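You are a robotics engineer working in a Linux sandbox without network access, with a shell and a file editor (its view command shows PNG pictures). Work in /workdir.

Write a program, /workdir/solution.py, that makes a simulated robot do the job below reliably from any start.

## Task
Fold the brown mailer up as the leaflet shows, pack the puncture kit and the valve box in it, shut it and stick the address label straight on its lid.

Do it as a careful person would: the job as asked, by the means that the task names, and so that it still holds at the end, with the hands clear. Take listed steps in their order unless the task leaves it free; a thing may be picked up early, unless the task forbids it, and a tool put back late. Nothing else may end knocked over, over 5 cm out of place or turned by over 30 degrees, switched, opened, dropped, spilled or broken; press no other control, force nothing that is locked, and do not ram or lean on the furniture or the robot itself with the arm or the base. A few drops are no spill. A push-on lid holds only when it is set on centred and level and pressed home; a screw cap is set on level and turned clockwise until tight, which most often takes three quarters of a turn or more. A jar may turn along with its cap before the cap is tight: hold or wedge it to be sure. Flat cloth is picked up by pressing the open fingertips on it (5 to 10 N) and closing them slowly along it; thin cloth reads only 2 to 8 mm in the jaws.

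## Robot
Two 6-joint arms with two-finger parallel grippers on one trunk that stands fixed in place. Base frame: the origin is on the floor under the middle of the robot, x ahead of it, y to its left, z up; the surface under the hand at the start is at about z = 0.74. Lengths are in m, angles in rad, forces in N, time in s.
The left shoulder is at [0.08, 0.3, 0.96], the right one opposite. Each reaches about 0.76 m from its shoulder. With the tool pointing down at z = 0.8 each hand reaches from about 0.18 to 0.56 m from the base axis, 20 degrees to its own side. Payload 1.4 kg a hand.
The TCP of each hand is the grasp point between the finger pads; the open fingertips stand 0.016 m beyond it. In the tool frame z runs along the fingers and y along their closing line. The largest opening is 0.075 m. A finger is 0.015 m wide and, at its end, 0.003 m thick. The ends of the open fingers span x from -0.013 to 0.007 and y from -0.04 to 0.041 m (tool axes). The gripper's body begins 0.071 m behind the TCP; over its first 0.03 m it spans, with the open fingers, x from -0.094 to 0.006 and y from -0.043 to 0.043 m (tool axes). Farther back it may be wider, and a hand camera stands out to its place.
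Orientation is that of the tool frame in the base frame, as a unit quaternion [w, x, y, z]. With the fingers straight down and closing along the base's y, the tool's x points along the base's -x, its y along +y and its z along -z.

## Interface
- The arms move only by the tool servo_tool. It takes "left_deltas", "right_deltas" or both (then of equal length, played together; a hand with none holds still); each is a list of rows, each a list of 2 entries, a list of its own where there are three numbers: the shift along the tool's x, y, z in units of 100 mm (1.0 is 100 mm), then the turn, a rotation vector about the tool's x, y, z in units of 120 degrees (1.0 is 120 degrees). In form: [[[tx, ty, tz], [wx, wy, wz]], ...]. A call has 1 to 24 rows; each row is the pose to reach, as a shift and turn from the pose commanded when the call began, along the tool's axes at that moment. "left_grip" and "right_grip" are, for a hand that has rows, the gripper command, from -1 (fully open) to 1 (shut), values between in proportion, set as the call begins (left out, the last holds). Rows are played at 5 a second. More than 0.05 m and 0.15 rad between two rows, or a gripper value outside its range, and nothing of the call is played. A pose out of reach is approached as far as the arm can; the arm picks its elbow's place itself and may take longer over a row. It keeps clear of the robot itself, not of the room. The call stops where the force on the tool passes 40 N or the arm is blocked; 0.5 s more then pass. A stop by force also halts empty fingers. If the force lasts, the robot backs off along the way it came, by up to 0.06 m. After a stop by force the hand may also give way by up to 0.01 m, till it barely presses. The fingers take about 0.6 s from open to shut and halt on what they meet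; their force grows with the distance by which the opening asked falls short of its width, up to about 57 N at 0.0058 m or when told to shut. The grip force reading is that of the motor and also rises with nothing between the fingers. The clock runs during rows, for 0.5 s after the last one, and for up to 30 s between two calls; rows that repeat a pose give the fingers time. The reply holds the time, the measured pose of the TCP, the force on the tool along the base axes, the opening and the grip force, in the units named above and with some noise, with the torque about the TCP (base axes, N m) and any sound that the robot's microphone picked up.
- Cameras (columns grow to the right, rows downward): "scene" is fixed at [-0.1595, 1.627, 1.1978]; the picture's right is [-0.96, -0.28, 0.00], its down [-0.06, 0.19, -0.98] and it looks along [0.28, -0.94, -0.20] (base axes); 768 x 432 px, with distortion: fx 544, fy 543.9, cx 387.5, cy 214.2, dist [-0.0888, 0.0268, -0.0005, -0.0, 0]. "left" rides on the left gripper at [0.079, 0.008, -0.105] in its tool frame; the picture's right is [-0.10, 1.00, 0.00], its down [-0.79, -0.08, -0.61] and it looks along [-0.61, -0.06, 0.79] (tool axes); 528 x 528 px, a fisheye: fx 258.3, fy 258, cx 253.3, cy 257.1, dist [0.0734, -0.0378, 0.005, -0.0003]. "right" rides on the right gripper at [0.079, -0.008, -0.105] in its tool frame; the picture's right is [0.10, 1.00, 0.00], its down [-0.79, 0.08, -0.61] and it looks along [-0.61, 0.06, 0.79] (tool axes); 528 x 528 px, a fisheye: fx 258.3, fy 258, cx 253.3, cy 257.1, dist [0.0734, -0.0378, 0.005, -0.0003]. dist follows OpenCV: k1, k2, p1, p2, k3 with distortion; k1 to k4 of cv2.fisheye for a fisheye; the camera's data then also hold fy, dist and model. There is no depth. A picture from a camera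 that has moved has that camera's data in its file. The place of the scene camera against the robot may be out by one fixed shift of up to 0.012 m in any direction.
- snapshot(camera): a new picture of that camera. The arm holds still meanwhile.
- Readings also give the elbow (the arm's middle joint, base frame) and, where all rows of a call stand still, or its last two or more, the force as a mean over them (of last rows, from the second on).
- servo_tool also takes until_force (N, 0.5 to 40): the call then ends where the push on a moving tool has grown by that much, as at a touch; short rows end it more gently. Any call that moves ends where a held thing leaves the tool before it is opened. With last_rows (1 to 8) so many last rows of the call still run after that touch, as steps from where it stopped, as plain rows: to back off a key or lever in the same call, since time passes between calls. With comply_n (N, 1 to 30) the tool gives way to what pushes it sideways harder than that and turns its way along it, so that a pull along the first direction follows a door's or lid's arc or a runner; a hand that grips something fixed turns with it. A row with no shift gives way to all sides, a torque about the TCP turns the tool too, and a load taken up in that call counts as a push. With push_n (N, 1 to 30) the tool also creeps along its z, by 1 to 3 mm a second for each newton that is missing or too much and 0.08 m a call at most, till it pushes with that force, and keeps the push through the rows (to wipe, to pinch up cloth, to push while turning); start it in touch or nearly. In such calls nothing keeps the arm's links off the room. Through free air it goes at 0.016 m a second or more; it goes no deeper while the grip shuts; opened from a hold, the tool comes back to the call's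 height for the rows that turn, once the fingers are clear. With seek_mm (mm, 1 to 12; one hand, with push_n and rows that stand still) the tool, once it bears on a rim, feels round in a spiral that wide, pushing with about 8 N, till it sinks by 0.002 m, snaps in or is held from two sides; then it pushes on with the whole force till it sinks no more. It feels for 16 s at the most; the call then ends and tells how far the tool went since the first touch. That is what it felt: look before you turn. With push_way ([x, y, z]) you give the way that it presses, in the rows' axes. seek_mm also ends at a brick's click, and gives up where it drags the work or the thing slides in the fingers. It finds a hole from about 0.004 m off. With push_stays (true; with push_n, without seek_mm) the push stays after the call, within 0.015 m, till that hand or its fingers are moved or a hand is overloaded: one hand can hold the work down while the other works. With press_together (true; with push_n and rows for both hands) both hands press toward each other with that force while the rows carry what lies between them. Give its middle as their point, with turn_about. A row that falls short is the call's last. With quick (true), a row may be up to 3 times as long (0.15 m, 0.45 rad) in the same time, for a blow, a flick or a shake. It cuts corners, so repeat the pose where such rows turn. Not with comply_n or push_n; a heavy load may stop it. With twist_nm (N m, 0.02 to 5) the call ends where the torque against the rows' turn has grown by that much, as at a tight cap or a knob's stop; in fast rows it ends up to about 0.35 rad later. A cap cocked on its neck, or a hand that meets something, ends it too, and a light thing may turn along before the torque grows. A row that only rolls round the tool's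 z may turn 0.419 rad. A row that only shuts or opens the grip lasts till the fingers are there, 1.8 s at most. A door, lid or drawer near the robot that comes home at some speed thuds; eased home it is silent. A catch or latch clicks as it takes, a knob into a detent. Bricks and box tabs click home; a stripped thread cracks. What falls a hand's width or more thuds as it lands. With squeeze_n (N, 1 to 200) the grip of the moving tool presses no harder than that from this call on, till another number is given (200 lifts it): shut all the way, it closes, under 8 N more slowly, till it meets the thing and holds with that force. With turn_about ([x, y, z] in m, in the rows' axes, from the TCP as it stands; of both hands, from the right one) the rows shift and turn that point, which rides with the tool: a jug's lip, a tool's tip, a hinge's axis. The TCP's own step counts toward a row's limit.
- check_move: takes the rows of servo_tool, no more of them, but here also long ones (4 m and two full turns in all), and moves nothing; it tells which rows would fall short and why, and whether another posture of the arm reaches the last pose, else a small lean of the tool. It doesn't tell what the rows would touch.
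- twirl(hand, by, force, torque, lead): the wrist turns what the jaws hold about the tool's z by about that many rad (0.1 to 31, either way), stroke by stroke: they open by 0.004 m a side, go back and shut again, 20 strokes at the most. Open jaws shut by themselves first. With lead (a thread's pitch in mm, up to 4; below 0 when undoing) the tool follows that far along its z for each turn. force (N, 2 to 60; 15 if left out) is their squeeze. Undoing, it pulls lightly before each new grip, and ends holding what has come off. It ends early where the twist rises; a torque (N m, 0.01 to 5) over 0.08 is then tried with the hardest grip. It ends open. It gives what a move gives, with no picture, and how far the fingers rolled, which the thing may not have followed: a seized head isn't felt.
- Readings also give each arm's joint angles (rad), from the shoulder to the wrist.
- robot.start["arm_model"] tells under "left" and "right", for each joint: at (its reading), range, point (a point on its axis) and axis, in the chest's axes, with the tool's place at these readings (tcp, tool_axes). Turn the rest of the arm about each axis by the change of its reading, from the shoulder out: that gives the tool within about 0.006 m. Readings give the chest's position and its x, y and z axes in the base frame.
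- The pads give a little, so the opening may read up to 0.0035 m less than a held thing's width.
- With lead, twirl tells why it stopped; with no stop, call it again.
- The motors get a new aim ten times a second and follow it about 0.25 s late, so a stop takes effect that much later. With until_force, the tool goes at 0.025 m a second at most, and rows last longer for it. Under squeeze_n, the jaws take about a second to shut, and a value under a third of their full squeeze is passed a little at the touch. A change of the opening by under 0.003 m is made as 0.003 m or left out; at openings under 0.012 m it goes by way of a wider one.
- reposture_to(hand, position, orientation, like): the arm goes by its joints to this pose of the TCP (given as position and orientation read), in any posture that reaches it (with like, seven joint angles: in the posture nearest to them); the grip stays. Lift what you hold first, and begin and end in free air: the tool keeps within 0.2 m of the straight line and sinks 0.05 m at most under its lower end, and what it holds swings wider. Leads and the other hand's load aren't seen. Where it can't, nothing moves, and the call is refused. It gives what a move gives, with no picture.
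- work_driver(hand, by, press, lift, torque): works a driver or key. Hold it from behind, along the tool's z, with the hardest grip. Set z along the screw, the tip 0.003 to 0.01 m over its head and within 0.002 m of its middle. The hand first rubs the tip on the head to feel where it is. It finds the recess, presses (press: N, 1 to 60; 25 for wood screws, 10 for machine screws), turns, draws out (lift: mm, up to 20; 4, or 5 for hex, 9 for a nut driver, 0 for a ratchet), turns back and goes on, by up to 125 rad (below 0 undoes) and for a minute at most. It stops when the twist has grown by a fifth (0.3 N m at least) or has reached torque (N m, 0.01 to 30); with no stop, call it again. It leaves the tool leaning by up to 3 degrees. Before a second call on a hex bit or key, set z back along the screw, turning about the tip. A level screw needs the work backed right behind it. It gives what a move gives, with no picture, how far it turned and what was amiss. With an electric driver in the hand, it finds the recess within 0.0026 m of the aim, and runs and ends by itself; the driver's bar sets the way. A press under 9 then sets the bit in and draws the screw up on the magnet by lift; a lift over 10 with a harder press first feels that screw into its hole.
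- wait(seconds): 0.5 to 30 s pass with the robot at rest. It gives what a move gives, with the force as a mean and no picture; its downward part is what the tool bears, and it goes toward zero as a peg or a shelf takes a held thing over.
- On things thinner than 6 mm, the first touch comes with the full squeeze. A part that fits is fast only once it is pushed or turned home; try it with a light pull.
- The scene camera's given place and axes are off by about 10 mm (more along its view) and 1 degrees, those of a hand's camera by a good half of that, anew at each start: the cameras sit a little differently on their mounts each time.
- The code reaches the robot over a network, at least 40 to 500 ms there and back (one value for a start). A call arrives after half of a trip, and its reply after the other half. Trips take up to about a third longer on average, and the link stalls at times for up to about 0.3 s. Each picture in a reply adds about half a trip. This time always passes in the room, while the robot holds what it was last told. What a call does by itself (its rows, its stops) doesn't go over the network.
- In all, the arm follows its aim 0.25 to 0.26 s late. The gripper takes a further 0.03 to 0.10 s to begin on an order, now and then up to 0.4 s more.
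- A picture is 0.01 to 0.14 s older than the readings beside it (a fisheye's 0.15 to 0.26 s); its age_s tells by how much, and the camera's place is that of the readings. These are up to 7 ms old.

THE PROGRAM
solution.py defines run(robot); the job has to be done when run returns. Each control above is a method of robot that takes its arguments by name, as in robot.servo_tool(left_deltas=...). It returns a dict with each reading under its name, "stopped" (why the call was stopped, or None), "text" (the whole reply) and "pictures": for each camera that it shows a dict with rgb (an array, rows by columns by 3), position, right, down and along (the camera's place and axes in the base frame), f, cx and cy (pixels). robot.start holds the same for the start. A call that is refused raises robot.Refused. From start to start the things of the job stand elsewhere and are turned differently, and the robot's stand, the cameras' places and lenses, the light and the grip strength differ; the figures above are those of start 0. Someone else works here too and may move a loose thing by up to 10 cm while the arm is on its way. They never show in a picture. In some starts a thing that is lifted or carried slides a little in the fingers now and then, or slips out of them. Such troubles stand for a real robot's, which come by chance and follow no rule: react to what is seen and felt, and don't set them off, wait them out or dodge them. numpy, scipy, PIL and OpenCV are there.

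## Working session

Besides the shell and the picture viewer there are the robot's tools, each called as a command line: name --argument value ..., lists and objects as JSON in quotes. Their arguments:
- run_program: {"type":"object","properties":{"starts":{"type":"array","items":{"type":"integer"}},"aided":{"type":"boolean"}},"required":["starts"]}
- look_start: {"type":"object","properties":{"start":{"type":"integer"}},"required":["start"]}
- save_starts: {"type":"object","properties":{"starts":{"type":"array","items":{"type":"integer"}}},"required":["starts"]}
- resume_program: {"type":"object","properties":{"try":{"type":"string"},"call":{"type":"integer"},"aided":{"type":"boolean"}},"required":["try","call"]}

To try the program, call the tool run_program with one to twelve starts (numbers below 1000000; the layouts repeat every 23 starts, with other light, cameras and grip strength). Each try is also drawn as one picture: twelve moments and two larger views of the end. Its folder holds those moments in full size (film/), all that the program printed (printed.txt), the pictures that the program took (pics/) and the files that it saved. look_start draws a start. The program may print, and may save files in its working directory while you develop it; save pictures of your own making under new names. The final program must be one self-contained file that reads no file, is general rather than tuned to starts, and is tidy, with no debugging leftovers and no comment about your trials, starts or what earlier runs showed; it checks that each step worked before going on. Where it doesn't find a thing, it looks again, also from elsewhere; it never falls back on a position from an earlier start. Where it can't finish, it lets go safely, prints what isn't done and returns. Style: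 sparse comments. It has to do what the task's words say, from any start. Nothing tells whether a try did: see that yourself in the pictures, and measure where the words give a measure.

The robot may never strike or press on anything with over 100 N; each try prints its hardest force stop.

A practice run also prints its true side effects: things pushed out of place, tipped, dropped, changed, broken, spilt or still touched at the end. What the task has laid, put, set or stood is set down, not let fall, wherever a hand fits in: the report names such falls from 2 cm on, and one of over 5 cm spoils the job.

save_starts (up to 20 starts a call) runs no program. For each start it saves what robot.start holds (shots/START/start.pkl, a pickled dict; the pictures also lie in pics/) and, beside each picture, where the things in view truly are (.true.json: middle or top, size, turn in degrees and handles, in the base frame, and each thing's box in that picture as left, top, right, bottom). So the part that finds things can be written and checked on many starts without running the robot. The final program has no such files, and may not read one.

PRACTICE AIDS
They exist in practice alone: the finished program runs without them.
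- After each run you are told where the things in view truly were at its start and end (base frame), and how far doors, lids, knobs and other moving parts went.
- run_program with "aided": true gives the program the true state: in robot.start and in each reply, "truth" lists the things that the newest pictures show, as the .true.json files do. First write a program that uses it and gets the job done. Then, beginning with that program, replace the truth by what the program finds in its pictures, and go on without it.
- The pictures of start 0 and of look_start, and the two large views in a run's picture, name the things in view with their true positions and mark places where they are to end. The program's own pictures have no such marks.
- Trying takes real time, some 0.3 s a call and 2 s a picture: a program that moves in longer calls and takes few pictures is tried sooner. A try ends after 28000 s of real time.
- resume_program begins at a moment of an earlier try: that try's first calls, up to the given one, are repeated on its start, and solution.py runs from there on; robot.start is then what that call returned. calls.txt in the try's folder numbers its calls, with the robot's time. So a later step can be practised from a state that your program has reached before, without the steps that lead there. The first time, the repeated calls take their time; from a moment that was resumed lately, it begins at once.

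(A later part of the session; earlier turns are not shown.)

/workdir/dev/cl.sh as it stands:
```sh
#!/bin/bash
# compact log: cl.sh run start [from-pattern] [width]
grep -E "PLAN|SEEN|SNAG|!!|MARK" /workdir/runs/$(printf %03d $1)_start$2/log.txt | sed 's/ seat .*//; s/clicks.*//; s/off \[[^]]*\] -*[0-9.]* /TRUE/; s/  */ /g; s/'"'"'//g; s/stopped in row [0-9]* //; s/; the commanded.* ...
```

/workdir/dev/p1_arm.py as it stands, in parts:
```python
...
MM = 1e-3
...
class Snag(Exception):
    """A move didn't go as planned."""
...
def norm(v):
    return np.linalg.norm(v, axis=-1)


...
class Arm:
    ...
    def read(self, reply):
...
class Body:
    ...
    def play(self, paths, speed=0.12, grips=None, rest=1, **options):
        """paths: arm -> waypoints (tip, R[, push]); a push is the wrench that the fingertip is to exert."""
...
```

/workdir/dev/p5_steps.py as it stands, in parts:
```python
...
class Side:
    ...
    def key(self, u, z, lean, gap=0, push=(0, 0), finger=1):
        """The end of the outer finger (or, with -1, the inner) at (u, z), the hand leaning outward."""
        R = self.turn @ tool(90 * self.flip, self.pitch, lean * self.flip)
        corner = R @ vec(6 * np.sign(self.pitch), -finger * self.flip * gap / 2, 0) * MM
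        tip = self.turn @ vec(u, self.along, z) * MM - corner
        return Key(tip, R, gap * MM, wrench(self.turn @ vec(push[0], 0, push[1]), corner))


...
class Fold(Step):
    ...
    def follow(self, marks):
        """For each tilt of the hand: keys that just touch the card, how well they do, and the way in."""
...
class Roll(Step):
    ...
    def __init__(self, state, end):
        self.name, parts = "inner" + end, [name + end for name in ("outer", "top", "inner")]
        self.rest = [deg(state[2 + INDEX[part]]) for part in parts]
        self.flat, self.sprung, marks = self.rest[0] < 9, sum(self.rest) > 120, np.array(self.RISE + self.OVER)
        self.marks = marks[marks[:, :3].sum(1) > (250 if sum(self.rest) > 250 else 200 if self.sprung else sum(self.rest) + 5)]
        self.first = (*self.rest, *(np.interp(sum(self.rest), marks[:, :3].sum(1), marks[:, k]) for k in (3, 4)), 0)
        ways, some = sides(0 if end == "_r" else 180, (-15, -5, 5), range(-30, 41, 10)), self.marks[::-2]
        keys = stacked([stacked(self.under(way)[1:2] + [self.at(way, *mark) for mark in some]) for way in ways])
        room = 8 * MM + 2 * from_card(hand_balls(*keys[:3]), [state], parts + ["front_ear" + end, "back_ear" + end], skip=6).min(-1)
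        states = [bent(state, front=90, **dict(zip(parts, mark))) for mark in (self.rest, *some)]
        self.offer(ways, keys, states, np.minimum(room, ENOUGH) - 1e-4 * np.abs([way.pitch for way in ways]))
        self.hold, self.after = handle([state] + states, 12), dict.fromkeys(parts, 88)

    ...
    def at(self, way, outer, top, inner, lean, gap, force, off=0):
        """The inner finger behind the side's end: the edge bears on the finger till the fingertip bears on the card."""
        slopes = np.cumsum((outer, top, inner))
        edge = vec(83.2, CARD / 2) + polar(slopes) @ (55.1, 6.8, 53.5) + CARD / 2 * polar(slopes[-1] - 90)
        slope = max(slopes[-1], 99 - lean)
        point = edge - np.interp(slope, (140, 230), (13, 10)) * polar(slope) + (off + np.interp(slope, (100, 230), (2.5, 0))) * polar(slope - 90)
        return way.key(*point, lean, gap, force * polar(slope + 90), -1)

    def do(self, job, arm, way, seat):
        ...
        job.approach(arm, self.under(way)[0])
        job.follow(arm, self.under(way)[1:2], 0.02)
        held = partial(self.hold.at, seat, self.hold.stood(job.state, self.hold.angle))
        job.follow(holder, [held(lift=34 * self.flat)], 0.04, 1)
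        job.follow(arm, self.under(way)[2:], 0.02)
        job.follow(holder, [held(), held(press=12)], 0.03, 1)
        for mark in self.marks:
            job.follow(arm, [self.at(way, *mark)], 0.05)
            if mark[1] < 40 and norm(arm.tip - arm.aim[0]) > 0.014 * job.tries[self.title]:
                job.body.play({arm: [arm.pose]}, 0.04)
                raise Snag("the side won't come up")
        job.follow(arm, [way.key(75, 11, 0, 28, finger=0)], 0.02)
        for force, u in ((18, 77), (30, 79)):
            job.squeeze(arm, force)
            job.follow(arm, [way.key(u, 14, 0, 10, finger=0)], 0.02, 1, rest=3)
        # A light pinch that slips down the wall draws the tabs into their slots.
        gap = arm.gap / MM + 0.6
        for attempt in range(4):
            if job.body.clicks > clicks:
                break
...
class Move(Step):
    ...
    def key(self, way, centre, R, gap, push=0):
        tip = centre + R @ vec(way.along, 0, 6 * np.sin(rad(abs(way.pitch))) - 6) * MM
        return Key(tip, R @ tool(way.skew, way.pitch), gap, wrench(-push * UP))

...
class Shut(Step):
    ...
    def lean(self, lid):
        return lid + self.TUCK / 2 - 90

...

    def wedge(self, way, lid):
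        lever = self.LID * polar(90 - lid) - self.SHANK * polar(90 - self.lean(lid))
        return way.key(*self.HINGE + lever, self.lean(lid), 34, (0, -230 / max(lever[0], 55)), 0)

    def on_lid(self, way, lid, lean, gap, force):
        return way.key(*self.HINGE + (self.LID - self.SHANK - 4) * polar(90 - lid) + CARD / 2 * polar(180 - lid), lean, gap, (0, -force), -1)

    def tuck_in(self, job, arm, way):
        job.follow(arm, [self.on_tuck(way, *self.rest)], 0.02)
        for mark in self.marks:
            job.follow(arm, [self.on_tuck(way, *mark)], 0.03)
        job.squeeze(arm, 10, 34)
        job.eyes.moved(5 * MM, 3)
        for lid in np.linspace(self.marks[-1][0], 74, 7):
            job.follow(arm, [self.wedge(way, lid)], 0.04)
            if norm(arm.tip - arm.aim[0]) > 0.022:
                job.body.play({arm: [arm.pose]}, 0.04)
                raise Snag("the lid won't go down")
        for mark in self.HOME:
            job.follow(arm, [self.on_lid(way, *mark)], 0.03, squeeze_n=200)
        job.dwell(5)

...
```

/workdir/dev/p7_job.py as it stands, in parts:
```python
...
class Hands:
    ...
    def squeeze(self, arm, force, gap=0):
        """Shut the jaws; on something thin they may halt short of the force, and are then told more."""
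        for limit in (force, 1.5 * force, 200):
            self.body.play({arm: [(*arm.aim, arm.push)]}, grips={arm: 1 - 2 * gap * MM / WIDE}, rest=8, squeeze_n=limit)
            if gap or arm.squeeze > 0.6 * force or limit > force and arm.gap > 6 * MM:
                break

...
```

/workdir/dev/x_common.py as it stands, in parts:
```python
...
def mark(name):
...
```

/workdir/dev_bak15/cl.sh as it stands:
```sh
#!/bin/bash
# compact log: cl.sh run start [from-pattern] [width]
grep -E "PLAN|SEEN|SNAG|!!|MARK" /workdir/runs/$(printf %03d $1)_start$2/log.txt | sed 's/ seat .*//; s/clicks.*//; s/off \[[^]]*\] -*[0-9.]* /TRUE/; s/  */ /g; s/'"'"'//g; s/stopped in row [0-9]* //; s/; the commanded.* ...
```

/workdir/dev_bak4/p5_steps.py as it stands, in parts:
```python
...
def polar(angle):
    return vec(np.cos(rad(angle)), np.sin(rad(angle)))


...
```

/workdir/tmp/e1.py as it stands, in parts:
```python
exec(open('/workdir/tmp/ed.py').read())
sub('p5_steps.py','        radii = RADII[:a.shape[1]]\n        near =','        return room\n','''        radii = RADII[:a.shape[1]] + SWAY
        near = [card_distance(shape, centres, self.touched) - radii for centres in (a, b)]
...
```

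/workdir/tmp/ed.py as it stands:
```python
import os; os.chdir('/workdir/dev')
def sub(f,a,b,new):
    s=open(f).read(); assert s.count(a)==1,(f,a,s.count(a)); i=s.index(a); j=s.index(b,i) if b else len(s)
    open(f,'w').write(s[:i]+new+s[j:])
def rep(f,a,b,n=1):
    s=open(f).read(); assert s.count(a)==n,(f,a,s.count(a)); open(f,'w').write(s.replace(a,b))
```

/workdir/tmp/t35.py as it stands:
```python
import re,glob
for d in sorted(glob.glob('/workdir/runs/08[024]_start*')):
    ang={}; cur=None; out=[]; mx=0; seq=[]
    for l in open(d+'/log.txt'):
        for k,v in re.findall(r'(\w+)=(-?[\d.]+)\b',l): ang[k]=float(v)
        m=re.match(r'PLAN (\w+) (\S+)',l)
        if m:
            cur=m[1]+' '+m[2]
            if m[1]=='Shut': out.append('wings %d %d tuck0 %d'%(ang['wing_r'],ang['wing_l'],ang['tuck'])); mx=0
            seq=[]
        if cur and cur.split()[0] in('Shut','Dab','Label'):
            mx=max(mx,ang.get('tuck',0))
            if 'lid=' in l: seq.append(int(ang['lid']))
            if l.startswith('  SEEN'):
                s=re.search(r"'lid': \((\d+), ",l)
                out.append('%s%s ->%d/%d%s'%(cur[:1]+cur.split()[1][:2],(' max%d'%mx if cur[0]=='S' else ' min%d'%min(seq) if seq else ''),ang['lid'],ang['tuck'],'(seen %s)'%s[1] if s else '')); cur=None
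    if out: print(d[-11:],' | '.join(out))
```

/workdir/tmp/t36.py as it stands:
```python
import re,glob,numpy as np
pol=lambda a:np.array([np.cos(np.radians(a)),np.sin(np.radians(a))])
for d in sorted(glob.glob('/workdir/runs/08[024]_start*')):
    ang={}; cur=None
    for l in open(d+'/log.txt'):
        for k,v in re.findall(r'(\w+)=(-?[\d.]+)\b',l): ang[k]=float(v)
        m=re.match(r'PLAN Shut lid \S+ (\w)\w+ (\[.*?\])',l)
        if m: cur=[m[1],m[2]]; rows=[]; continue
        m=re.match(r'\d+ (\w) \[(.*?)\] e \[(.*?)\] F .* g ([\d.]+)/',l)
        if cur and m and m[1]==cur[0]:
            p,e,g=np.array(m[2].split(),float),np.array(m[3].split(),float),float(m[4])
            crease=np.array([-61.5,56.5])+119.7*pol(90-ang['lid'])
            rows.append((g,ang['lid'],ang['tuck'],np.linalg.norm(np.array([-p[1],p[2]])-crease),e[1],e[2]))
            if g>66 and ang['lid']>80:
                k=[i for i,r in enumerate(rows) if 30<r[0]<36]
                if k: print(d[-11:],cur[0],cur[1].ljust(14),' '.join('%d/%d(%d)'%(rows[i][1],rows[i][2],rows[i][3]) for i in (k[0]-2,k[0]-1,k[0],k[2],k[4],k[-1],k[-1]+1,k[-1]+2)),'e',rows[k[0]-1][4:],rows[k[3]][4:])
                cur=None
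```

```bash
cd /workdir/dev; cat > /workdir/tmp/e2.py <<'EOF'
exec(open('/workdir/tmp/ed.py').read())
rep('p5_steps.py','''        self.marks = marks[marks[:, :3].sum(1) > (250''','''        if not self.flat and not self.sprung:
            # A side that has been bent before curls over sooner.
            marks[:, 1] = np.maximum(marks[:, 1], min(sum(self.rest[1:]) + 14, 61))
            marks = marks[marks[:, 0] > min(self.rest[0], 85)]
        self.marks = marks[marks[:, :3].sum(1) > (250''')
rep('p5_steps.py','''        point = edge - np.interp(slope, (140, 230), (13, 10)) * polar(slope) + (off''','''        overlap = np.interp(slopes[-1], (30, 80, 141, 193, 230), (13, 17, 17, 12, 10))
        point = edge - overlap * polar(slope) + (off''')
rep('p5_steps.py','''            if mark[1] < 40 and norm(arm.tip - arm.aim[0]) > 0.014 * job.tries[self.title]:
                job.body.play({arm: [arm.pose]}, 0.04)
                raise Snag("the side won't come up")
''','''            if norm(arm.tip - arm.aim[0]) > 0.014 + (0.014 if mark[0] < 91 and mark[1] < 62 else 0.003) * (job.tries[self.title] - 1):
                job.body.play({arm: [arm.pose]}, 0.04)
                raise Snag("the side won't roll")
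''')
EOF
python3 /workdir/tmp/e2.py; python3 /workdir/tmp/t36.py; python3 /workdir/tmp/t35.py
```

```text
/080_start0 r [-1, 25, 40]   10/100(18) 12/118(27) 10/129(31) 21/129(31) 42/129(29) 76/127(27) 75/112(23) 80/98(16) e (np.float64(2.3), np.float64(-2.9)) (np.float64(4.3), np.float64(1.8))
/080_start0 l [1, -25, 40]   62/86(16) 63/93(21) 63/97(24) 67/82(18) 73/82(17) 81/81(17) 80/76(15) 82/76(11) e (np.float64(-7.9), np.float64(-4.8)) (np.float64(-9.6), np.float64(-6.7))
/080_start0 l [1, 0, 40]     58/114(18) 59/126(25) 56/131(28) 72/105(20) 77/100(18) 82/98(18) 82/96(14) 84/95(8) e (np.float64(5.5), np.float64(2.4)) (np.float64(-8.6), np.float64(-8.9))
/080_start1 r [-1, 25, 40]   13/106(16) 11/123(28) 8/136(34) 20/138(33) 40/137(32) 73/135(29) 76/119(23) 80/98(17) e (np.float64(-0.1), np.float64(-1.9)) (np.float64(8.0), np.float64(1.3))
080_start14 l [1, 25, 40]    13/99(13) 11/118(27) 9/134(32) 22/134(31) 42/134(32) 74/130(29) 76/113(23) 81/97(15) e (np.float64(2.1), np.float64(-0.7)) (np.float64(9.2), np.float64(1.1))
080_start15 r [-1, 25, 30]   14/117(23) 14/117(25) 24/117(25) 47/117(23) 72/102(17) 77/101(16) 77/99(20) 78/98(20) e (np.float64(-1.9), np.float64(5.5)) (np.float64(-4.6), np.float64(0.8))
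080_start16 l [1, -25, 40]   14/106(13) 8/127(35) 0/144(44) 3/146(49) 23/146(47) 68/146(43) 72/138(35) 71/127(31) e (np.float64(1.0), np.float64(-5.3)) (np.float64(17.5), np.float64(-9.8))
080_start17 l [1, 0, 40]     12/101(14) 11/118(26) 9/132(30) 20/132(30) 41/132(30) 75/129(28) 75/112(22) 80/98(15) e (np.float64(-0.0), np.float64(-0.6)) (np.float64(6.7), np.float64(2.4))
080_start18 r [-1, 25, 40]   12/104(19) 8/125(38) 3/144(42) 6/143(43) 28/142(39) 72/140(32) 75/125(25) 82/97(15) e (np.float64(1.5), np.float64(-8.3)) (np.float64(12.0), np.float64(-5.6))
/080_start4 r [-1, 0, 40]    12/103(18) 15/118(23) 10/132(30) 22/132(29) 44/131(28) 78/129(26) 76/114(23) 82/96(15) e (np.float64(-0.1), np.float64(-0.7)) (np.float64(5.3), np.float64(2.9))
082_start23 r [-1, 25, 40]   12/106(18) 13/121(27) 8/136(35) 19/136(35) 40/136(33) 73/134(30) 74/119(25) 80/98(16) e (np.float64(0.9), np.float64(-2.3)) (np.float64(8.8), np.float64(0.9))
082_start25 r [-1, 0, 40]    14/105(14) 5/126(40) 1/143(46) 16/144(45) 35/144(44) 68/144(40) 71/138(32) 81/101(18) e (np.float64(5.9), np.float64(-8.0)) (np.float64(16.4), np.float64(-5.2))
082_start26 l [1, -25, 40]   13/109(14) 10/128(31) 3/144(42) 15/144(43) 36/144(42) 69/144(40) 73/138(33) 75/122(26) e (np.float64(1.9), np.float64(-4.5)) (np.float64(17.0), np.float64(-4.3))
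082_start27 r [-1, 0, 40]    13/98(14) 13/118(28) 10/133(32) 22/133(31) 44/132(30) 76/130(27) 81/97(17) 84/95(14) e (np.float64(-0.6), np.float64(-2.6)) (np.float64(6.6), np.float64(1.9))
082_start30 l [1, 0, 40]     13/101(12) 16/117(20) 17/117(20) 28/117(22) 42/108(18) 82/107(19) 80/98(19) 83/96(17) e (np.float64(-0.2), np.float64(2.0)) (np.float64(-9.1), np.float64(3.9))
082_start31 l [1, 25, 40]    13/103(15) 9/121(32) 7/136(34) 19/136(34) 40/135(33) 73/133(32) 75/121(25) 80/98(17) e (np.float64(2.0), np.float64(-3.3)) (np.float64(10.5), np.float64(1.8))
082_start32 r [-1, 25, 40]   12/105(17) 14/119(24) 10/129(27) 22/130(29) 43/130(28) 78/128(25) 77/115(22) 81/97(16) e (np.float64(2.1), np.float64(-0.7)) (np.float64(3.8), np.float64(2.5))
082_start35 l [1, 25, 40]    14/102(14) 13/119(27) 11/135(32) 22/136(32) 42/135(32) 73/134(30) 76/117(23) 81/97(15) e (np.float64(-0.3), np.float64(-2.2)) (np.float64(6.9), np.float64(0.6))
082_start39 l [1, -25, 40]   11/108(15) 10/124(27) 7/139(33) 19/139(35) 39/139(35) 73/138(34) 78/129(27) 81/104(20) e (np.float64(2.1), np.float64(-2.3)) (np.float64(9.8), np.float64(-0.8))
082_start42 l [1, 0, 40]     26/117(25) 37/117(25) 50/117(21) 61/117(22) 78/117(23) 78/117(23) 80/98(18) 82/96(13) e (np.float64(-3.0), np.float64(1.6)) (np.float64(-5.6), np.float64(-3.8))
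084_start28 l [1, 25, 40]    13/103(18) 11/119(30) 9/136(34) 21/136(33) 41/136(33) 74/134(30) 74/118(25) 82/97(15) e (np.float64(-0.0), np.float64(-3.0)) (np.float64(8.8), np.float64(0.4))
084_start33 r [-1, 0, 40]    11/103(16) 14/118(22) 9/131(30) 21/132(31) 42/132(30) 77/129(27) 76/113(23) 81/97(16) e (np.float64(2.3), np.float64(1.5)) (np.float64(5.0), np.float64(2.0))
084_start34 r [-1, 0, 40]    13/104(12) 16/117(18) 19/117(18) 33/117(19) 56/109(17) 82/99(16) 83/96(18) 86/93(15) e (np.float64(1.2), np.float64(4.2)) (np.float64(-9.8), np.float64(1.9))
084_start36 l [1, 25, 40]    14/100(12) 17/117(20) 13/129(27) 24/129(27) 44/129(26) 78/127(22) 78/112(19) 81/97(14) e (np.float64(-1.3), np.float64(1.8)) (np.float64(1.8), np.float64(3.7))
084_start37 l [1, -25, 40]   12/104(17) 10/122(31) 6/140(37) 18/139(36) 38/139(35) 70/137(31) 74/119(24) 79/98(16) e (np.float64(-0.1), np.float64(-4.4)) (np.float64(10.5), np.float64(-0.3))
084_start38 r [-1, 25, 30]   24/117(28) 38/117(24) 53/105(18) 64/104(19) 77/104(18) 77/104(18) 77/98(20) 80/98(18) e (np.float64(-3.0), np.float64(1.8)) (np.float64(-7.7), np.float64(-3.4))
084_start40 l [1, 25, 40]    12/102(15) 10/121(31) 7/140(35) 19/139(35) 40/138(34) 72/137(31) 74/120(25) 81/97(16) e (np.float64(1.2), np.float64(-4.1)) (np.float64(10.5), np.float64(0.6))
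084_start41 r [-1, 0, 40]    12/104(16) 9/120(30) 8/136(34) 20/136(34) 40/136(34) 74/134(30) 75/118(25) 82/97(16) e (np.float64(0.6), np.float64(-2.9)) (np.float64(9.3), np.float64(-0.2))
/080_start0 wings 92 98 tuck0 52 | Sli max130 ->91/88(seen 85) | Dli min91 ->91/88(seen 87) | Lla ->91/88(seen 87) | Dla min42 ->46/76 | wings 92 98 tuck0 76 | Sli max97 ->58/61 | wings 92 98 tuck0 61 | Sli max131 ->91/88(seen 87)
/080_start1 wings 98 94 tuck0 52 | Sli max138 ->88/91(seen 86) | Dli min89 ->89/91 | Lla min91 ->91/88(seen 87) | Dla ->91/88(seen 87)
080_start14 wings 93 96 tuck0 50 | Sli max135 ->90/90(seen 85) | Dli min91 ->91/88(seen 87) | Lla ->91/88(seen 85) | Dla ->91/88(seen 86)
080_start15 wings 93 100 tuck0 52 | Sli max117 ->91/88(seen 85) | Dli min92 ->92/88(seen 88) | Lla min91 ->91/88(seen 85) | Dla min92 ->92/88(seen 87)
080_start16 wings 93 98 tuck0 50 | Sli max146 ->75/99 | Dli min77 ->81/97 | Lla min90 ->91/89(seen 88)
080_start17 wings 93 95 tuck0 51 | Sli max132 ->91/88(seen 84) | Dli min91 ->91/88(seen 85) | Lla ->91/88(seen 85) | Dla ->91/88(seen 87)
080_start18 wings 91 98 tuck0 51 | Sli max144 ->82/96 | Dli min87 ->87/93 | Lla min91 ->91/88(seen 84) | Dla ->91/88(seen 86)
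/080_start4 wings 92 97 tuck0 51 | Sli max132 ->91/88(seen 86) | Dli min91 ->91/88(seen 86) | Lla ->91/88(seen 85) | Dla ->91/88(seen 87)
082_start23 wings 95 99 tuck0 51 | Sli max136 ->89/90(seen 86) | Dli min90 ->90/90 | Lla min89 ->91/89(seen 88) | Dla ->91/88(seen 87)
082_start25 wings 96 97 tuck0 50 | Sli max144 ->82/96 | Dli min85 ->85/94 | Lla min88 ->91/88(seen 88) | Dla ->91/89(seen 88)
082_start26 wings 94 92 tuck0 51 | Sli max144 ->78/98 | Dli min83 ->83/95 | Lla min87 ->91/89(seen 87) | Dla ->91/89(seen 88)
082_start27 wings 90 94 tuck0 50 | Sli max133 ->91/88(seen 86) | Dli min92 ->92/88(seen 87) | Lla min91 ->91/88(seen 87) | Dla ->91/88(seen 86)
082_start30 wings 99 97 tuck0 50 | Sli max117 ->91/88(seen 85) | Dli min91 ->91/88(seen 85) | Lla min91 ->91/88(seen 85) | Dla ->91/88(seen 85)
082_start31 wings 94 98 tuck0 51 | Sli max136 ->90/90(seen 85) | Dli min90 ->90/89(seen 86) | Lla min91 ->91/88(seen 84) | Dla ->91/88(seen 87)
082_start32 wings 95 99 tuck0 52 | Sli max131 ->91/88(seen 88) | Dli min91 ->91/88(seen 89) | Lla min91 ->91/88(seen 88) | Dla min92 ->92/88(seen 89)
082_start35 wings 95 92 tuck0 50 | Sli max136 ->90/90(seen 86) | Dli min90 ->90/90 | Lla min91 ->91/89(seen 86) | Dla ->91/89(seen 88)
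082_start39 wings 94 96 tuck0 52 | Sli max139 ->79/97 | Dli min84 ->84/95 | Lla min91 ->91/88(seen 87) | Dla ->91/88(seen 87)
082_start42 wings 94 100 tuck0 51 | Sli max117 ->91/88(seen 86) | Dli min92 ->92/88(seen 87) | Lla min91 ->91/88(seen 88) | Dla ->91/88(seen 86)
084_start28 wings 94 95 tuck0 51 | Sli max136 ->89/90(seen 84) | Dli min90 ->90/90(seen 87) | Lla min91 ->91/88(seen 86) | Dla ->91/88(seen 82)
084_start33 wings 92 95 tuck0 52 | Sli max132 ->91/88(seen 86) | Dli min91 ->91/88(seen 87) | Lla min91 ->91/88(seen 86) | Dla ->91/88(seen 88)
084_start34 wings 96 100 tuck0 50 | Sli max117 ->91/88(seen 86) | Dli min91 ->91/88(seen 88) | Lla ->91/88(seen 86) | Dla ->92/88(seen 85)
084_start36 wings 97 96 tuck0 51 | Sli max130 ->91/88(seen 85) | Dli min91 ->91/88(seen 88) | Lla min91 ->91/88(seen 85) | Dla ->91/88(seen 86)
084_start37 wings 94 99 tuck0 52 | Sli max140 ->84/95 | Dli min88 ->88/91 | Lla min89 ->91/89(seen 87) | Dla ->91/89(seen 88)
084_start38 wings 95 100 tuck0 50 | Sli max117 ->91/88(seen 85) | Dli min92 ->92/88(seen 88) | Lla min91 ->91/88(seen 88) | Lla ->91/88(seen 88) | Lla ->91/88(seen 87) | Dla min92 ->92/88(seen 87)
084_start40 wings 94 96 tuck0 50 | Sli max140 ->84/95 | Dli min87 ->87/93 | Lla min89 ->91/88(seen 84) | Dla ->91/88(seen 88)
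084_start41 wings 94 94 tuck0 52 | Sli max137 ->88/91 | Dli min89 ->89/90 | Lla min90 ->91/88(seen 87) | Dla ->91/88(seen 87)
084_start46 wings 93 99 tuck0 51 | Sli max117 ->91/88(seen 85) | Dli min92 ->92/88(seen 88) | Lla min91 ->91/88(seen 86) | Dla ->91/88
084_start48 wings 96 95 tuck0 51 | Sli max141 ->83/95 | Dli min86 ->86/93 | Lla min90 ->91/88(seen 88) | Dla min82 ->86/94Traceback (most recent call last):
  File "/workdir/tmp/t36.py", line 16, in <module>
    if k: print(d[-11:],cur[0],cur[1].ljust(14),' '.join('%d/%d(%d)'%(rows[i][1],rows[i][2],rows[i][3]) for i in (k[0]-2,k[0]-1,k[0],k[2],k[4],k[-1],k[-1]+1,k[-1]+2)),'e',rows[k[0]-1][4:],rows[k[3]][4:])
                                                                                                                                          ~^^^
IndexError: list index out of range
```

```bash
cd /workdir/dev; awk '/MARK m26 /,/MARK m27 /' ../runs/084_start48/log.txt | cut -c1-200 | grep -v route | head -50
```

```text
MARK m26 764
PLAN Shut lid 19.5 right [-1, 0, 40] seat [-82.  41.  60.] (90, 20, -30)
765 r [263.6  88.3 199.4] e [-155.9   21.1  -30.6] F [ 1. -1. -3.] g 40.5/0 w[14.7  5.6 71.2] 
766 r [418.8  70.  230.8] e [-0.8  2.8  0.8] F [-1. -0. -1.] g 40.5/0  
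767 l [-83.5  42.4  72.2] e [-1.4  1.7  2.4] F [ 2. -3.  0.] g 0.0/37  
768 l [-81.9  41.7  69.1] e [ 0.2  1.1 -0.7] F [-1. -0.  0.] g 0.0/37  
769 snap left 
  fit 1.00 [120] off [-3.1  6.1] 0.3 {'top_r': (90, 93)}
770 l [-81.8  41.2  67.9] e [ 0.2  0.6 -1.9] F [ 0. -2.  1.] g 0.0/37  
771 l [-79.   43.8  61.9] e [3.1 3.2 2.2] F [-1.  1. 15.] g 0.0/37 w[ 1.  -1.2 -0.4] 
772 r [ -5.4  72.2 208.9] e [-0.8  2.7  2.1] F [ 4. -3. -2.] g 46.5/0  
773 r [ -5.8  70.6 206.2] e [-1.2  1.  -0.6] F [-0. -0. -0.] g 46.5/0  
774 snap right 
  fit 0.99 [130] off [-2.5  5.4] 0.5 {'top_r': (90, 93)}
775 r [ -4.3  70.3 205.8] e [ 0.3  0.7 -1. ] F [ 3. -3. -2.] g 46.5/0  
776 r [ -6.4  62.2 194.8] e [-1.8  1.4 -1.1] F [-2.  3.  1.] g 46.5/0  tuck=52 lid=2 back=90
777 r [ -7.3  41.5 184.6] e [-2.7  1.8 -0.2] F [-3.  2.  3.] g 46.5/0  tuck=64 lid=8 back=91
778 r [ -8.   31.4 172.8] e [-3.4  1.2  0.7] F [-2.  2.  4.] g 46.5/1  tuck=82 lid=11
779 r [ -7.7  28.8 160.4] e [-3.1  2.1  0.6] F [-0. -1.  6.] g 46.5/1  tuck=102 lid=13
780 r [ -6.9  29.9 145. ] e [-2.3  2.2 -4. ] F [-2.  0.  3.] g 46.5/1  tuck=123 lid=10
781 r [ -6.3  35.6 140.8] e [-1.7  7.9 -8.2] F [-1. -0.  5.] g 32.7/1 w[1.4 0.3 0.2] mailer=(422, 52, 741, -121, 0) tuck=141 lid=7
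782 r [ -6.3  32.7 138.8] e [-1.7 10.1 -5.1] F [-1.  3.  4.] g 32.9/3 w[ 1.7  0.2 -0.2] lid=10
783 r [ -6.7  18.9 132.9] e [-2.1 10.5 -3. ] F [-1.  3.  4.] g 32.9/3 w[ 1.5  0.3 -0.4] lid=20
784 r [ -6.5   6.4 124.5] e [-1.9 10.8 -1.3] F [-3.  3.  2.] g 32.9/3 w[ 1.8  0.1 -0.7] tuck=140 lid=30
785 r [ -6.2  -4.3 114.3] e [-1.6 10.9  0.7] F [-2.  2.  2.] g 32.9/3 w[ 1.3  0.6 -1. ] lid=40
786 r [ -6.2 -14.2 101.5] e [-1.6  9.6  1.9] F [-0.  1.  2.] g 32.9/3 w[ 1.1  0.2 -0.9] lid=50
787 r [ -5.5 -21.7  86.2] e [-0.9  8.2  1.7] F [-1.  2.  2.] g 32.9/3  lid=62
788 r [ -4.8 -25.7  70.5] e [-0.2  7.6  2. ] F [-1.  2.  3.] g 33.1/3  tuck=139 lid=73
789 r [ -5.7 -32.   71.1] e [-1.1  6.  -1.2] F [-0.  0.  1.] g 39.1/3  tuck=128 lid=75
790 r [ -4.1 -39.5  68.1] e [ 0.5  4.2 -4. ] F [1. 0. 0.] g 49.0/0  tuck=97 lid=81
791 r [ -4.6 -42.4  69.3] e [ 0.   7.  -2.6] F [2. 0. 3.] g 58.2/0 w[ 1.3 -0.1 -0.8] tuck=95 lid=84
792 r [ -5.9 -43.9  62.7] e [-1.3 11.3  2.2] F [ 2.  0. 12.] g 68.3/0 w[ 1.9  0.3 -1.2] tuck=89 front=89 lid=91
794 r [ -5.8 -47.   62.4] e [-1.2  8.2  2. ] F [ 2.  0. 12.] g 75.0/0 w[ 1.6  0.5 -0.9] tuck=88 lid=92
795 r [ 32.7 -54.1 105.2] e [-1.3  1.1 -1.2] F [-2.  0. -0.] g 75.0/0  tuck=95 lid=84
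796 r [418.   65.9 229.9] e [-1.5  0.5 -0.1] F [-2.  0. -1.] g 75.0/0  lid=83
797 l [-94.2  29.2  82.2] e [ 2.2 -0.6 -2. ] F [0. 1. 0.] g 0.0/38  kit=(407, 30, 751, 150, 0) box=(441, 83, 751, -31, 0)
798 l [-139.3  -83.4  237.6] e [ 0.9  0.8 -1.2] F [-1.  2.  1.] g 0.0/37  
799 snap left 
800 l [-173.1 -269.3  229.8] e [-0.8  0.  -0.2] F [-2.  2.  1.] g 0.0/37  
801 r [ 95.2 121.5 148.1] e [-0.7  1.1  1.6] F [ 2. -2.  0.] g 75.0/0  
802 snap right 
  amiss set() 0.9791271347248577
803 snap scene 
  SEEN 0.98 [ 417.9   56.9 -119.7] {'lid': 84, 'tuck': 90} off [-4.1  4.9] 1.3 {'tuck': (90, 95), 'top_r': (90, 93), 'inner_r': (90, 87)} clicks 4
MARK m27 803
```

```bash
cd /workdir/dev; cat > /workdir/tmp/e3.py <<'EOF'
exec(open('/workdir/tmp/ed.py').read())
rep('p5_steps.py','''    def wedge(self, way, lid):
        lever = self.LID * polar(90 - lid) - self.SHANK * polar(90 - self.lean(lid))
        return way.key(*self.HINGE + lever, self.lean(lid), 34, (0''','''    def wedge(self, way, lid, gap=35):
        lever = self.LID * polar(90 - lid) - self.SHANK * polar(90 - self.lean(lid))
        return way.key(*self.HINGE + lever, self.lean(lid), gap, (0''')
rep('p5_steps.py','''        job.squeeze(arm, 10, 34)
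''','''        # The deeper the fingers have got, the wider they stay: a tuck that is bent too far no longer holds the lid.
        gap = np.clip(34.5 + 1.25 * (arm.aim[0] - arm.tip)[2] / MM, 33, 42)
        job.squeeze(arm, 10, gap)
''')
rep('p5_steps.py','''[self.wedge(way, lid)], 0.04)''','''[self.wedge(way, lid, gap)], 0.04)''')
rep('p5_steps.py','''        for mark in self.HOME:
            job.follow(arm, [self.on_lid(way, *mark)], 0.03, squeeze_n=200)
''','''        for lid, lean, wider, force in self.HOME:
            job.follow(arm, [self.on_lid(way, lid, lean, max(wider, gap + 3), force)], 0.03, squeeze_n=200)
''')
EOF
python3 /workdir/tmp/e3.py; sed -n '/^class Dab/,$p' p5_steps.py; ./cl.sh 84 38 Shut; awk '/PLAN Label/{n++} n==1' ../runs/084_start38/log.txt | cut -c1-200 | grep -v route | head -50
```

```text
class Dab(Step):
    """Both fingertips press on the shut lid, at one place after another."""
    after = {"lid": 90}

    def __init__(self, state, name, points, force, gap):
        self.name, self.points, self.force, self.gap = name, points, force, gap
        ways = [tool(heading, pitch) for heading, pitch in product((90, -90), (-15, 0, 15, 30))]
        keys = stacked([stacked([self.at(R, points[0], 25), self.at(R, points[-1], 0, force)]) for R in ways])
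        self.offer(ways, keys, [state] * 2, ENOUGH - 0.01 * (1 + keys.R[:, 0, 2, 2]))

    def at(self, R, point, lift, force=0):
        return stylus((*point, TOP + lift), R, -force * UP)._replace(gap=self.gap * MM)

    def do(self, job, arm, way, seat):
        job.approach(arm, self.at(way, self.points[0], 25))
        for point in self.points:
            job.follow(arm, [self.at(way, point, lift, force) for lift, force in ((9, 0), (0, 0), (0, self.force))], 0.03, rest=3)
            if point is self.points[-1]:
                job.dwell(10)
            job.follow(arm, [self.at(way, point, lift) for lift in (0, 9)], 0.04)
        job.leave(arm)


class Label(Step):
    """The label's free end is lifted on one finger and pinched; it is peeled off and laid down from its far end."""
    name, ACROSS, FAR, FREE = "label", 18, -58.5, 96

    def __init__(self, state, label):
        self.label, self.state = label, state
        self.hold = Press([state], [(self.ACROSS + x, y) for x in (-20, 0) for y in (5, 20)], 10, TOP)

    def at_feeder(self, way, u, z, gap=0):
        key, turn = way[0].key(u, z, way[1], gap), rz(self.label.yaw - self.state[2])
        origin = rz(-self.state[2]) @ (self.label.centre - vec(*self.state[:2], TABLE)) - 0.075 * UP
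        return key._replace(tip=origin + turn @ key.tip, R=turn @ key.R)

    def at_lid(self, way, slope, lift=0, back=0, gap=0):
        """The hand with the label's far end on the lid and its chord at this slope."""
        bend = rad(90 - way[2] - slope)
        u, z = vec(self.FAR + back, TOP + lift) + self.FREE * (1 - 0.09 * bend ** 2) * polar(slope)
        key = way[0].key(u, z, way[2], gap)
        return key._replace(tip=key.tip + vec(self.ACROSS * MM, 0, 0))

    def best(self, room, pose, least=-1):
        self.state = np.r_[pose[:3], self.state[3:]]
        ways = list(product(sides(-90, (0,), (-30, -20, -10, 0, 10, 20, 30)), (22, 30), (35, 45)))
        keys = stacked([stacked([self.at_feeder(way, 55, 63, 36), self.at_feeder(way, 0, 190), self.at_lid(way, 55), self.at_lid(way, 8)]) for way in ways])
        self.offer(ways, keys, [self.state] * 4, ENOUGH + 1e-4 * np.array([lean + laying - 75 - abs(side.pitch) for side, lean, laying in ways]))
        return super().best(room.without("feeder"), pose, least)

    def sight(self, job, arm):
        view = job.eyes.view(arm)
        share = self.label.trace(view, view.glow, 0.2, height_sd=4 * MM)
        log("  label", share, self.label.centre * 1e3, deg(self.label.yaw))  # DEV
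        if share < 0.5:
            raise Missing("label")
        self.state = job.state

    def peel(self, job, arm, way):
        self.state = job.state
        job.room.go(arm, *placed(self.at_feeder(way, 68, 110, 36), self.state), 36 * MM)
        self.sight(job, arm)
        job.follow(arm, [self.at_feeder(way, 66, 85, 36)], 0.03)
        job.body.settle(arm)
        self.sight(job, arm)
        job.follow(arm, [self.at_feeder(way, 63, 66, 36), self.at_feeder(way, 55, 63, 36)], 0.02)
        job.body.settle(arm, within=MM)
        job.follow(arm, [self.at_feeder(way, 50, 70, 36), self.at_feeder(way, 44, 84, 36)], 0.02)
        job.squeeze(arm, 24)
        job.follow(arm, [self.at_feeder(way, u, z) for u, z in ((28, 105), (15, 135), (0, 165), (0, 190))], 0.04, 1)
        arm.cargo = vec(*product((-0.038, 0, 0.038), [0], (0.02, 0.06, 0.1))) @ ry(rad(way[0].pitch))
        peek(); job.eyes.view(arm); log(TRUTH["address label"])  # DEV

    def lay(self, job, arm, way):
        slope = 90 - way[2] + 8
        job.bring(arm, self.at_lid(way, slope, 40), 0.08)
        job.follow(arm, [self.at_lid(way, slope, 8)], 0.03, 1)
        job.body.settle(arm, within=MM)
        job.follow(arm, [self.at_lid(way, angle) for angle in (slope, 45, 35, 25, 15, 8)], 0.03, 1)
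        peek(); job.eyes.view(arm); log(TRUTH["address label"])  # DEV

    def perform(self, job, arm, way, seat):
        holder = job.room.other(arm)
        job.park(holder)
        self.peel(job, arm, way)
        self.lay(job, arm, way)
        self.hold.take(job, holder, seat)
        job.unclasp(arm, 16)
        job.follow(arm, [self.at_lid(way, 8, 0, back, 16) for back in (0, 50)], 0.02)
        job.park(arm)
        self.hold.release(job, holder, seat)
m26@754 Shut lid 20.6 r | !! (right hand): the held thing left the tool =>  0.91 [ 391.1 27.1 -117.5] {lid: 85, tuck: 86} TRUE{lid: (85, 91), top_r: (90, 93), inner_r: (90, 87)} 
m27@794 Dab lid 25.3 l =>  0.97 [ 390.2 26.8 -117.5] {lid: 88} TRUE{lid: (88, 92), top_r: (90, 93), inner_r: (90, 87)} 
m28@808 Label label 17.6 r =>  0.91 [ 390. 26.9 -117.2] {} TRUE{lid: (88, 91), top_r: (90, 93), inner_r: (90, 87)} 
m29@845 Label label 14.8 r =>  0.96 [ 391.2 27.2 -117.5] {} TRUE{lid: (88, 91), top_r: (90, 93), inner_r: (90, 87)} 
m30@881 Slide 17.1  =>  0.95 [426.8 40.8 -77.4] {} TRUE{lid: (86, 91), top_r: (90, 92), inner_r: (90, 87)} 
m31@903 Label label 16.2 r =>  0.93 [429.6 42.2 -77.4] {} TRUE{lid: (87, 91), top_r: (90, 92), inner_r: (90, 87)} 
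m32@940 Dab label 23.2 l =>  0.98 [430.1 42.6 -77.5] {} TRUE{lid: (87, 92), top_r: (90, 92), inner_r: (90, 87)} 
m33@966
PLAN Label label 17.6 right ['[-1, 0, 30]', 22, 45] seat [-0. 10. 60.] (60, 20, -30)
809 r [273.3  -4.7 119. ] e [-0.5 -0.8 -0.5] F [-1.  1.  1.] g 36.1/0  
810 snap right 
  label 0.7978723404255319 [ 312.8 -218.2  816.9] -91.59003249996877
811 r [271.5  -3.8  93.6] e [ 1.1 -0.8 -2.8] F [ 1. -1.  2.] g 36.1/0  
812 r [270.9  -2.7  95.7] e [ 0.5  0.4 -0.7] F [-1. -0. -2.] g 36.1/0  
813 snap right 
  label 0.925531914893617 [ 306.5 -222.6  822.2] -91.34614298977058
814 r [273.6   1.1  77.7] e [ 1.1 -2.3 -2. ] F [-0. -2. -0.] g 36.1/0  
815 r [269.9   5.5  83. ] e [-2.7  2.2  3.3] F [ 0.  0. -0.] g 36.1/0  
816 r [272.5   3.1  79.5] e [-0.1 -0.3 -0.2] F [ 1.  1. -0.] g 36.1/0  
817 r [268.1  15.1 101.8] e [0.3 1.8 1.1] F [-1. -1. -2.] g 36.1/0  
818 r [267.   15.4 103.6] e [-0.7  2.1  2.9] F [-1.  0. -1.] g 0.0/0  
819 r [266.9  15.4 103.7] e [-0.8  2.2  3. ] F [-1.  1. -1.] g 0.0/0  
820 r [266.8  15.6 103.9] e [-0.9  2.3  3.2] F [-0. -0. -2.] g 0.0/0  
821 r [255.1  38.9 201.9] e [-0.5  1.2  1.9] F [-2. -0. -2.] g 0.0/0  
822 snap scene 
823 snap right 
{'name': 'address label', 'centre': [0.325, -0.212, 0.815], 'size': [0.076, 0.114, 0.0], 'yaw': -91.0, 'tilt': 0, 'foot_top_z': [0.814, 0.816]}
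824 r [ 13.3   0.8 177.3] e [0.5 2.1 0.6] F [2. 1. 0.] g 0.0/0  
825 snap right 
  fit 0.95 [224] off [-6.9 -6.6] -1.5 {'lid': (88, 92), 'top_r': (90, 93), 'inner_r': (90, 87)}
826 r [ 13.7   0.  146.2] e [0.9 1.3 1.6] F [-1. -0.  1.] g 0.0/0  
827 r [ 14.2  -0.5 142.8] e [ 1.4  0.8 -1.8] F [-1.  1.  0.] g 0.0/0  
828 r [ 11.6  -0.5 144.9] e [-1.2  0.8  0.3] F [-2.  0. -0.] g 0.0/0  
829 r [ 12.6 -35.5  73.5] e [-0.2 -0.4  0.5] F [-1. -1.  1.] g 0.0/0  
830 snap scene 
831 snap right 
{'name': 'address label', 'centre': [0.325, -0.212, 0.815], 'size': [0.076, 0.114, 0.0], 'yaw': -91.0, 'tilt': 0, 'foot_top_z': [0.814, 0.816]}
832 l [-1.4  9.7 70.5] e [-1.3 -0.7  0.7] F [ 0. -3.  0.] g 0.0/42  
833 snap left 
  fit 0.98 [112] off [-7.  -6.6] -1.5 {'lid': (88, 92), 'top_r': (90, 93), 'inner_r': (90, 87)}
834 l [-1.2 10.  70.3] e [-1.2 -0.4  0.5] F [-1. -2. -0.] g 0.0/41  
835 l [ 0.8  9.1 60.8] e [ 0.8 -1.3  1.1] F [-1. -2. 11.] g 0.0/42  
836 r [ 13.3 -35.9  72.8] e [ 0.5 -0.8 -0.1] F [-0.  1.  1.] g 16.0/0  
837 r [ 10.5 -79.3  79.4] e [-2.3  0.2  0.8] F [2. 0. 0.] g 16.0/0  
838 r [380.1  65.5 231.2] e [-0.3  2.8  1.2] F [-1. -0. -2.] g 16.0/0  
839 l [-17.5   7.9  81.6] e [-0.1 -0.6 -2.6] F [ 0. -2. -1.] g 0.0/42  lid=91
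840 l [-60.6  33.6 163.7] e [ 0.1 -1.3 -4.4] F [-0.  3. -0.] g 0.0/41  
841 snap left 
842 l [-220.5 -250.9  231.5] e [2.2 0.4 1.5] F [-1.  2.  1.] g 0.0/41  
843 r [ 64.2  73.6 150.8] e [-1.1  2.   0.1] F [ 1. -0.  1.] g 16.0/0  
844 snap right 
  amiss set() 0.9103448275862069
845 snap scene 
  SEEN 0.91 [ 390.    26.9 -117.2] {} off [-7.  -6.1] -1.2 {'lid': (88, 91), 'top_r': (90, 93), 'inner_r': (90, 87)} clicks 4
  on lid 0.30851063829787234 [32.6 -1.8] -1.27540444392899
  on lid 0.4787234042553192 [-27.9   1.7] 1.178950763180074
MARK m29 845
```

```bash
cd /workdir/runs; for d in 080_start* 082_start* 084_start*; do echo "$d $(grep -E "^  label |PLAN Label|^\{'name'" $d/log.txt | sed -E "s/^  label ([0-9.]{3,4})[0-9]* \[ *([^]]*)\] .*/\1[\2]/; s/PLAN Label label [0-9.]* (.)[a-z]* (.*) seat.*/\n    \1 \2/; s/\{'name.*'centre': \[([^]]*)\].*/T(\1)/" | tr -s ' ' | tr '\n' ' ' | cut -c1-420)"; done
```

```text
080_start0  label 0.7262347   r ['[-1, 0, 30]', 30, 45] 0.97[430.2 -120.8 816.4] 0.98[429.7 -120.2 815.8] T(0.444, -0.124, 0.887) T(0.433, 0.043, 0.797) 
080_start1  label 0.61685085   r ['[-1, 0, 20]', 30, 45] 0.77[344.9 -284.8 816.6] 0.72[344.9 -284.8 816.6] T(0.371, -0.279, 0.892) T(0.407, 0.003, 0.809) 
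080_start13  label 0.7228594 
080_start14  label 0.71813905   r ['[-1, 0, 0]', 30, 45] 0.95[366.4 -277.2 816.8] 0.83[367. -276.8 816.5] T(0.385, -0.266, 0.894) T(0.385, 0.027, 0.809) 
080_start15  label 0.6199681   r ['[-1, 0, 30]', 22, 45] 0.93[306.5 -222.5 821.6] 0.91[306.9 -222.4 820.8] T(0.33, -0.211, 0.893) T(0.398, 0.016, 0.808) 
080_start16  label 0.6793643   r ['[1, 0, 0]', 30, 45] 0.97[500.7 -397.3 815.3] 0.97[500.7 -396.6 814.7] T(0.523, -0.386, 0.891) T(0.419, -0.141, 0.811)   r ['[1, 0, 10]', 30, 45] 0.03[497.2 -388.2 814.7]  label 0.43166262  label 0.39323848 
080_start17  label 0.628765   r ['[-1, 0, -20]', 22, 45] 0.96[270.6 -236.5 817.8] 0.89[270.4 -236.4 817.4] T(0.28, -0.239, 0.894) T(0.387, 0.008, 0.81) 
080_start18  label 0.7410009   r ['[-1, 0, 20]', 30, 45] 0.97[427. -256.7 815.5] 0.84[427.1 -256.1 815.6] T(0.444, -0.256, 0.892) T(0.393, 0.007, 0.81) 
080_start19  label 0.7222315 
080_start4  label 0.68018264   r ['[-1, 0, 10]', 30, 45] 0.78[450.5 -272.6 816.2] 0.76[450.5 -271.9 816.4] T(0.477, -0.255, 0.893) T(0.381, 0.012, 0.809) 
082_start23  label 0.8194485   r ['[-1, 0, 20]', 30, 45] 0.98[430.1 -120.4 816.6] 1.0[430.1 -120.3 816. ] T(0.441, -0.121, 0.9) T(0.387, 0.035, 0.812) 
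082_start25  label 0.5943378   r ['[-1, 0, 30]', 22, 45] 0.70[330. -148.8 817.5] 0.70[330.3 -148.9 816.7] T(0.338, -0.146, 0.896) T(0.415, 0.035, 0.812) 
082_start26  label 0.5741591   r ['[1, 0, -30]', 22, 45] 0.94[251.6 -428.1 818.5] 0.97[252.3 -428.5 817.5] T(0.257, -0.423, 0.894) T(0.405, -0.145, 0.813) 
082_start27  label 0.6567517   r ['[-1, 0, 10]', 30, 45] 0.89[449.7 -271.4 816. ] 0.79[450.3 -271.9 816.5] T(0.476, -0.255, 0.893) T(0.383, 0.015, 0.808) 
082_start28  label 0.7399383 
082_start30  label 0.62096673   r ['[1, 0, -30]', 30, 45] 0.97[304.8 -217.4 817.5] 0.96[305.2 -218.1 817.3] T(0.31, -0.209, 0.894) T(0.393, 0.005, 0.809) 
082_start31  label 0.64111334   r ['[-1, 0, 0]', 22, 45] 0.94[338. -228.5 817.7] 0.82[338.4 -228.6 817.7] T(0.333, -0.239, 0.898) T(0.376, 0.011, 0.811) 
082_start32  label 0.6426031   r ['[-1, 0, 30]', 30, 35] 0.91[526. -192.6 813.1] 0.89[525.5 -192.5 813.6] T(0.539, -0.19, 0.893) T(0.431, 0.017, 0.811) 
082_start35  label 0.7475558   r ['[-1, 0, -20]', 30, 45] 0.94[380.4 -417.9 815.8] 0.90[381.1 -417.3 815.6] T(0.382, -0.425, 0.903) T(0.373, -0.001, 0.811) 
082_start36  label 0.70616823 
082_start39  label 0.6866195   r ['[1, 0, 0]', 30, 45] 0.97[500. -396.8 814.1] 0.93[500.6 -396.9 814.3] T(0.525, -0.39, 0.889) T(0.42, -0.143, 0.809) 
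082_start42  label 0.6706516   r ['[-1, 0, 10]', 22, 45] 0.81[317.6 -366.9 815.2] 0.75[317.8 -367. 815.3] T(0.329, -0.374, 0.896) T(0.385, 0.018, 0.809) 
084_start24  label 0.7343097 
084_start28  label 0.7355598   r ['[1, 0, -30]', 30, 45] 0.98[404.7 -281.2 815.6] 0.96[404.4 -280.7 815.5] T(0.424, -0.278, 0.892) T(0.394, 0.02, 0.809) 
084_start29  label 0.5729296 
084_start33  label 0.7705655   r ['[-1, 0, 10]', 30, 45] 0.79[360.1 -333.3 816.4] 0.79[359.9 -333.4 816.6] T(0.374, -0.339, 0.891) T(0.383, 0.018, 0.809) 
084_start34  label 0.67568994   r ['[-1, 0, 10]', 22, 45] 0.95[332.1 -277.1 817.5] 0.77[332.4 -276.7 817.8] T(0.348, -0.279, 0.894) T(0.388, 0.005, 0.809) 
084_start36  label 0.70345324   r ['[-1, 0, -10]', 22, 45] 0.93[313.8 -320.5 817.4] 0.83[313.9 -320.5 817. ] T(0.326, -0.328, 0.891) T(0.397, 0.001, 0.808) 
084_start37  label 0.58697045   r ['[-1, 0, 0]', 22, 45] 0.78[366.3 -277.7 817.6] 0.72[365.9 -277.3 817.3] T(0.379, -0.269, 0.894) T(0.394, 0.01, 0.812) 
084_start38  label 0.5154858   r ['[-1, 0, 30]', 22, 45] 0.79[312.8 -218.2 816.9] 0.92[306.5 -222.6 822.2] T(0.325, -0.212, 0.815) T(0.325, -0.212, 0.815)   r ['[-1, 0, 30]', 22, 45] 0.84[305.7 -223.3 822.8] 0.71[302.1 -225.1 824. ] T(0.325, -0.212, 0.815) T(0.325, -0.212, 0.815)   r ['[1, 0, -30]', 22, 35] 0.88[311.9 -217.8 819.1] 0.88[312.4 -217.7 818.8] T(0.337, -0.211, 0.896) T(0.445, 0.035, 0.81) 
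084_start40  label 0.5719038   r ['[-1, 0, -30]', 30, 45] 0.98[270.8 -235.2 819. ] 0.98[270.7 -234.9 818.4] T(0.284, -0.242, 0.894) T(0.393, 0.008, 0.812) 
084_start41  label 0.71437585   r ['[-1, 0, 10]', 30, 45] 0.95[426.7 -255.3 816.3] 0.82[426.3 -254.8 815.7] T(0.447, -0.257, 0.892) T(0.383, 0.005, 0.81) 
084_start46  label 0.7495204   r ['[-1, 0, 30]', 30, 45] 0.93[430.5 -122. 816.4] 0.95[429.7 -121.6 815.8] T(0.442, -0.124, 0.894) T(0.407, 0.05, 0.809) 
084_start48  label 0.51248413   r ['[-1, 0, 30]', 22, 45] 0.70[330.9 -148.4 816.9] 0.70[330.4 -149.2 817.1] T(0.341, -0.145, 0.886) T(0.425, 0.034, 0.81) 
```

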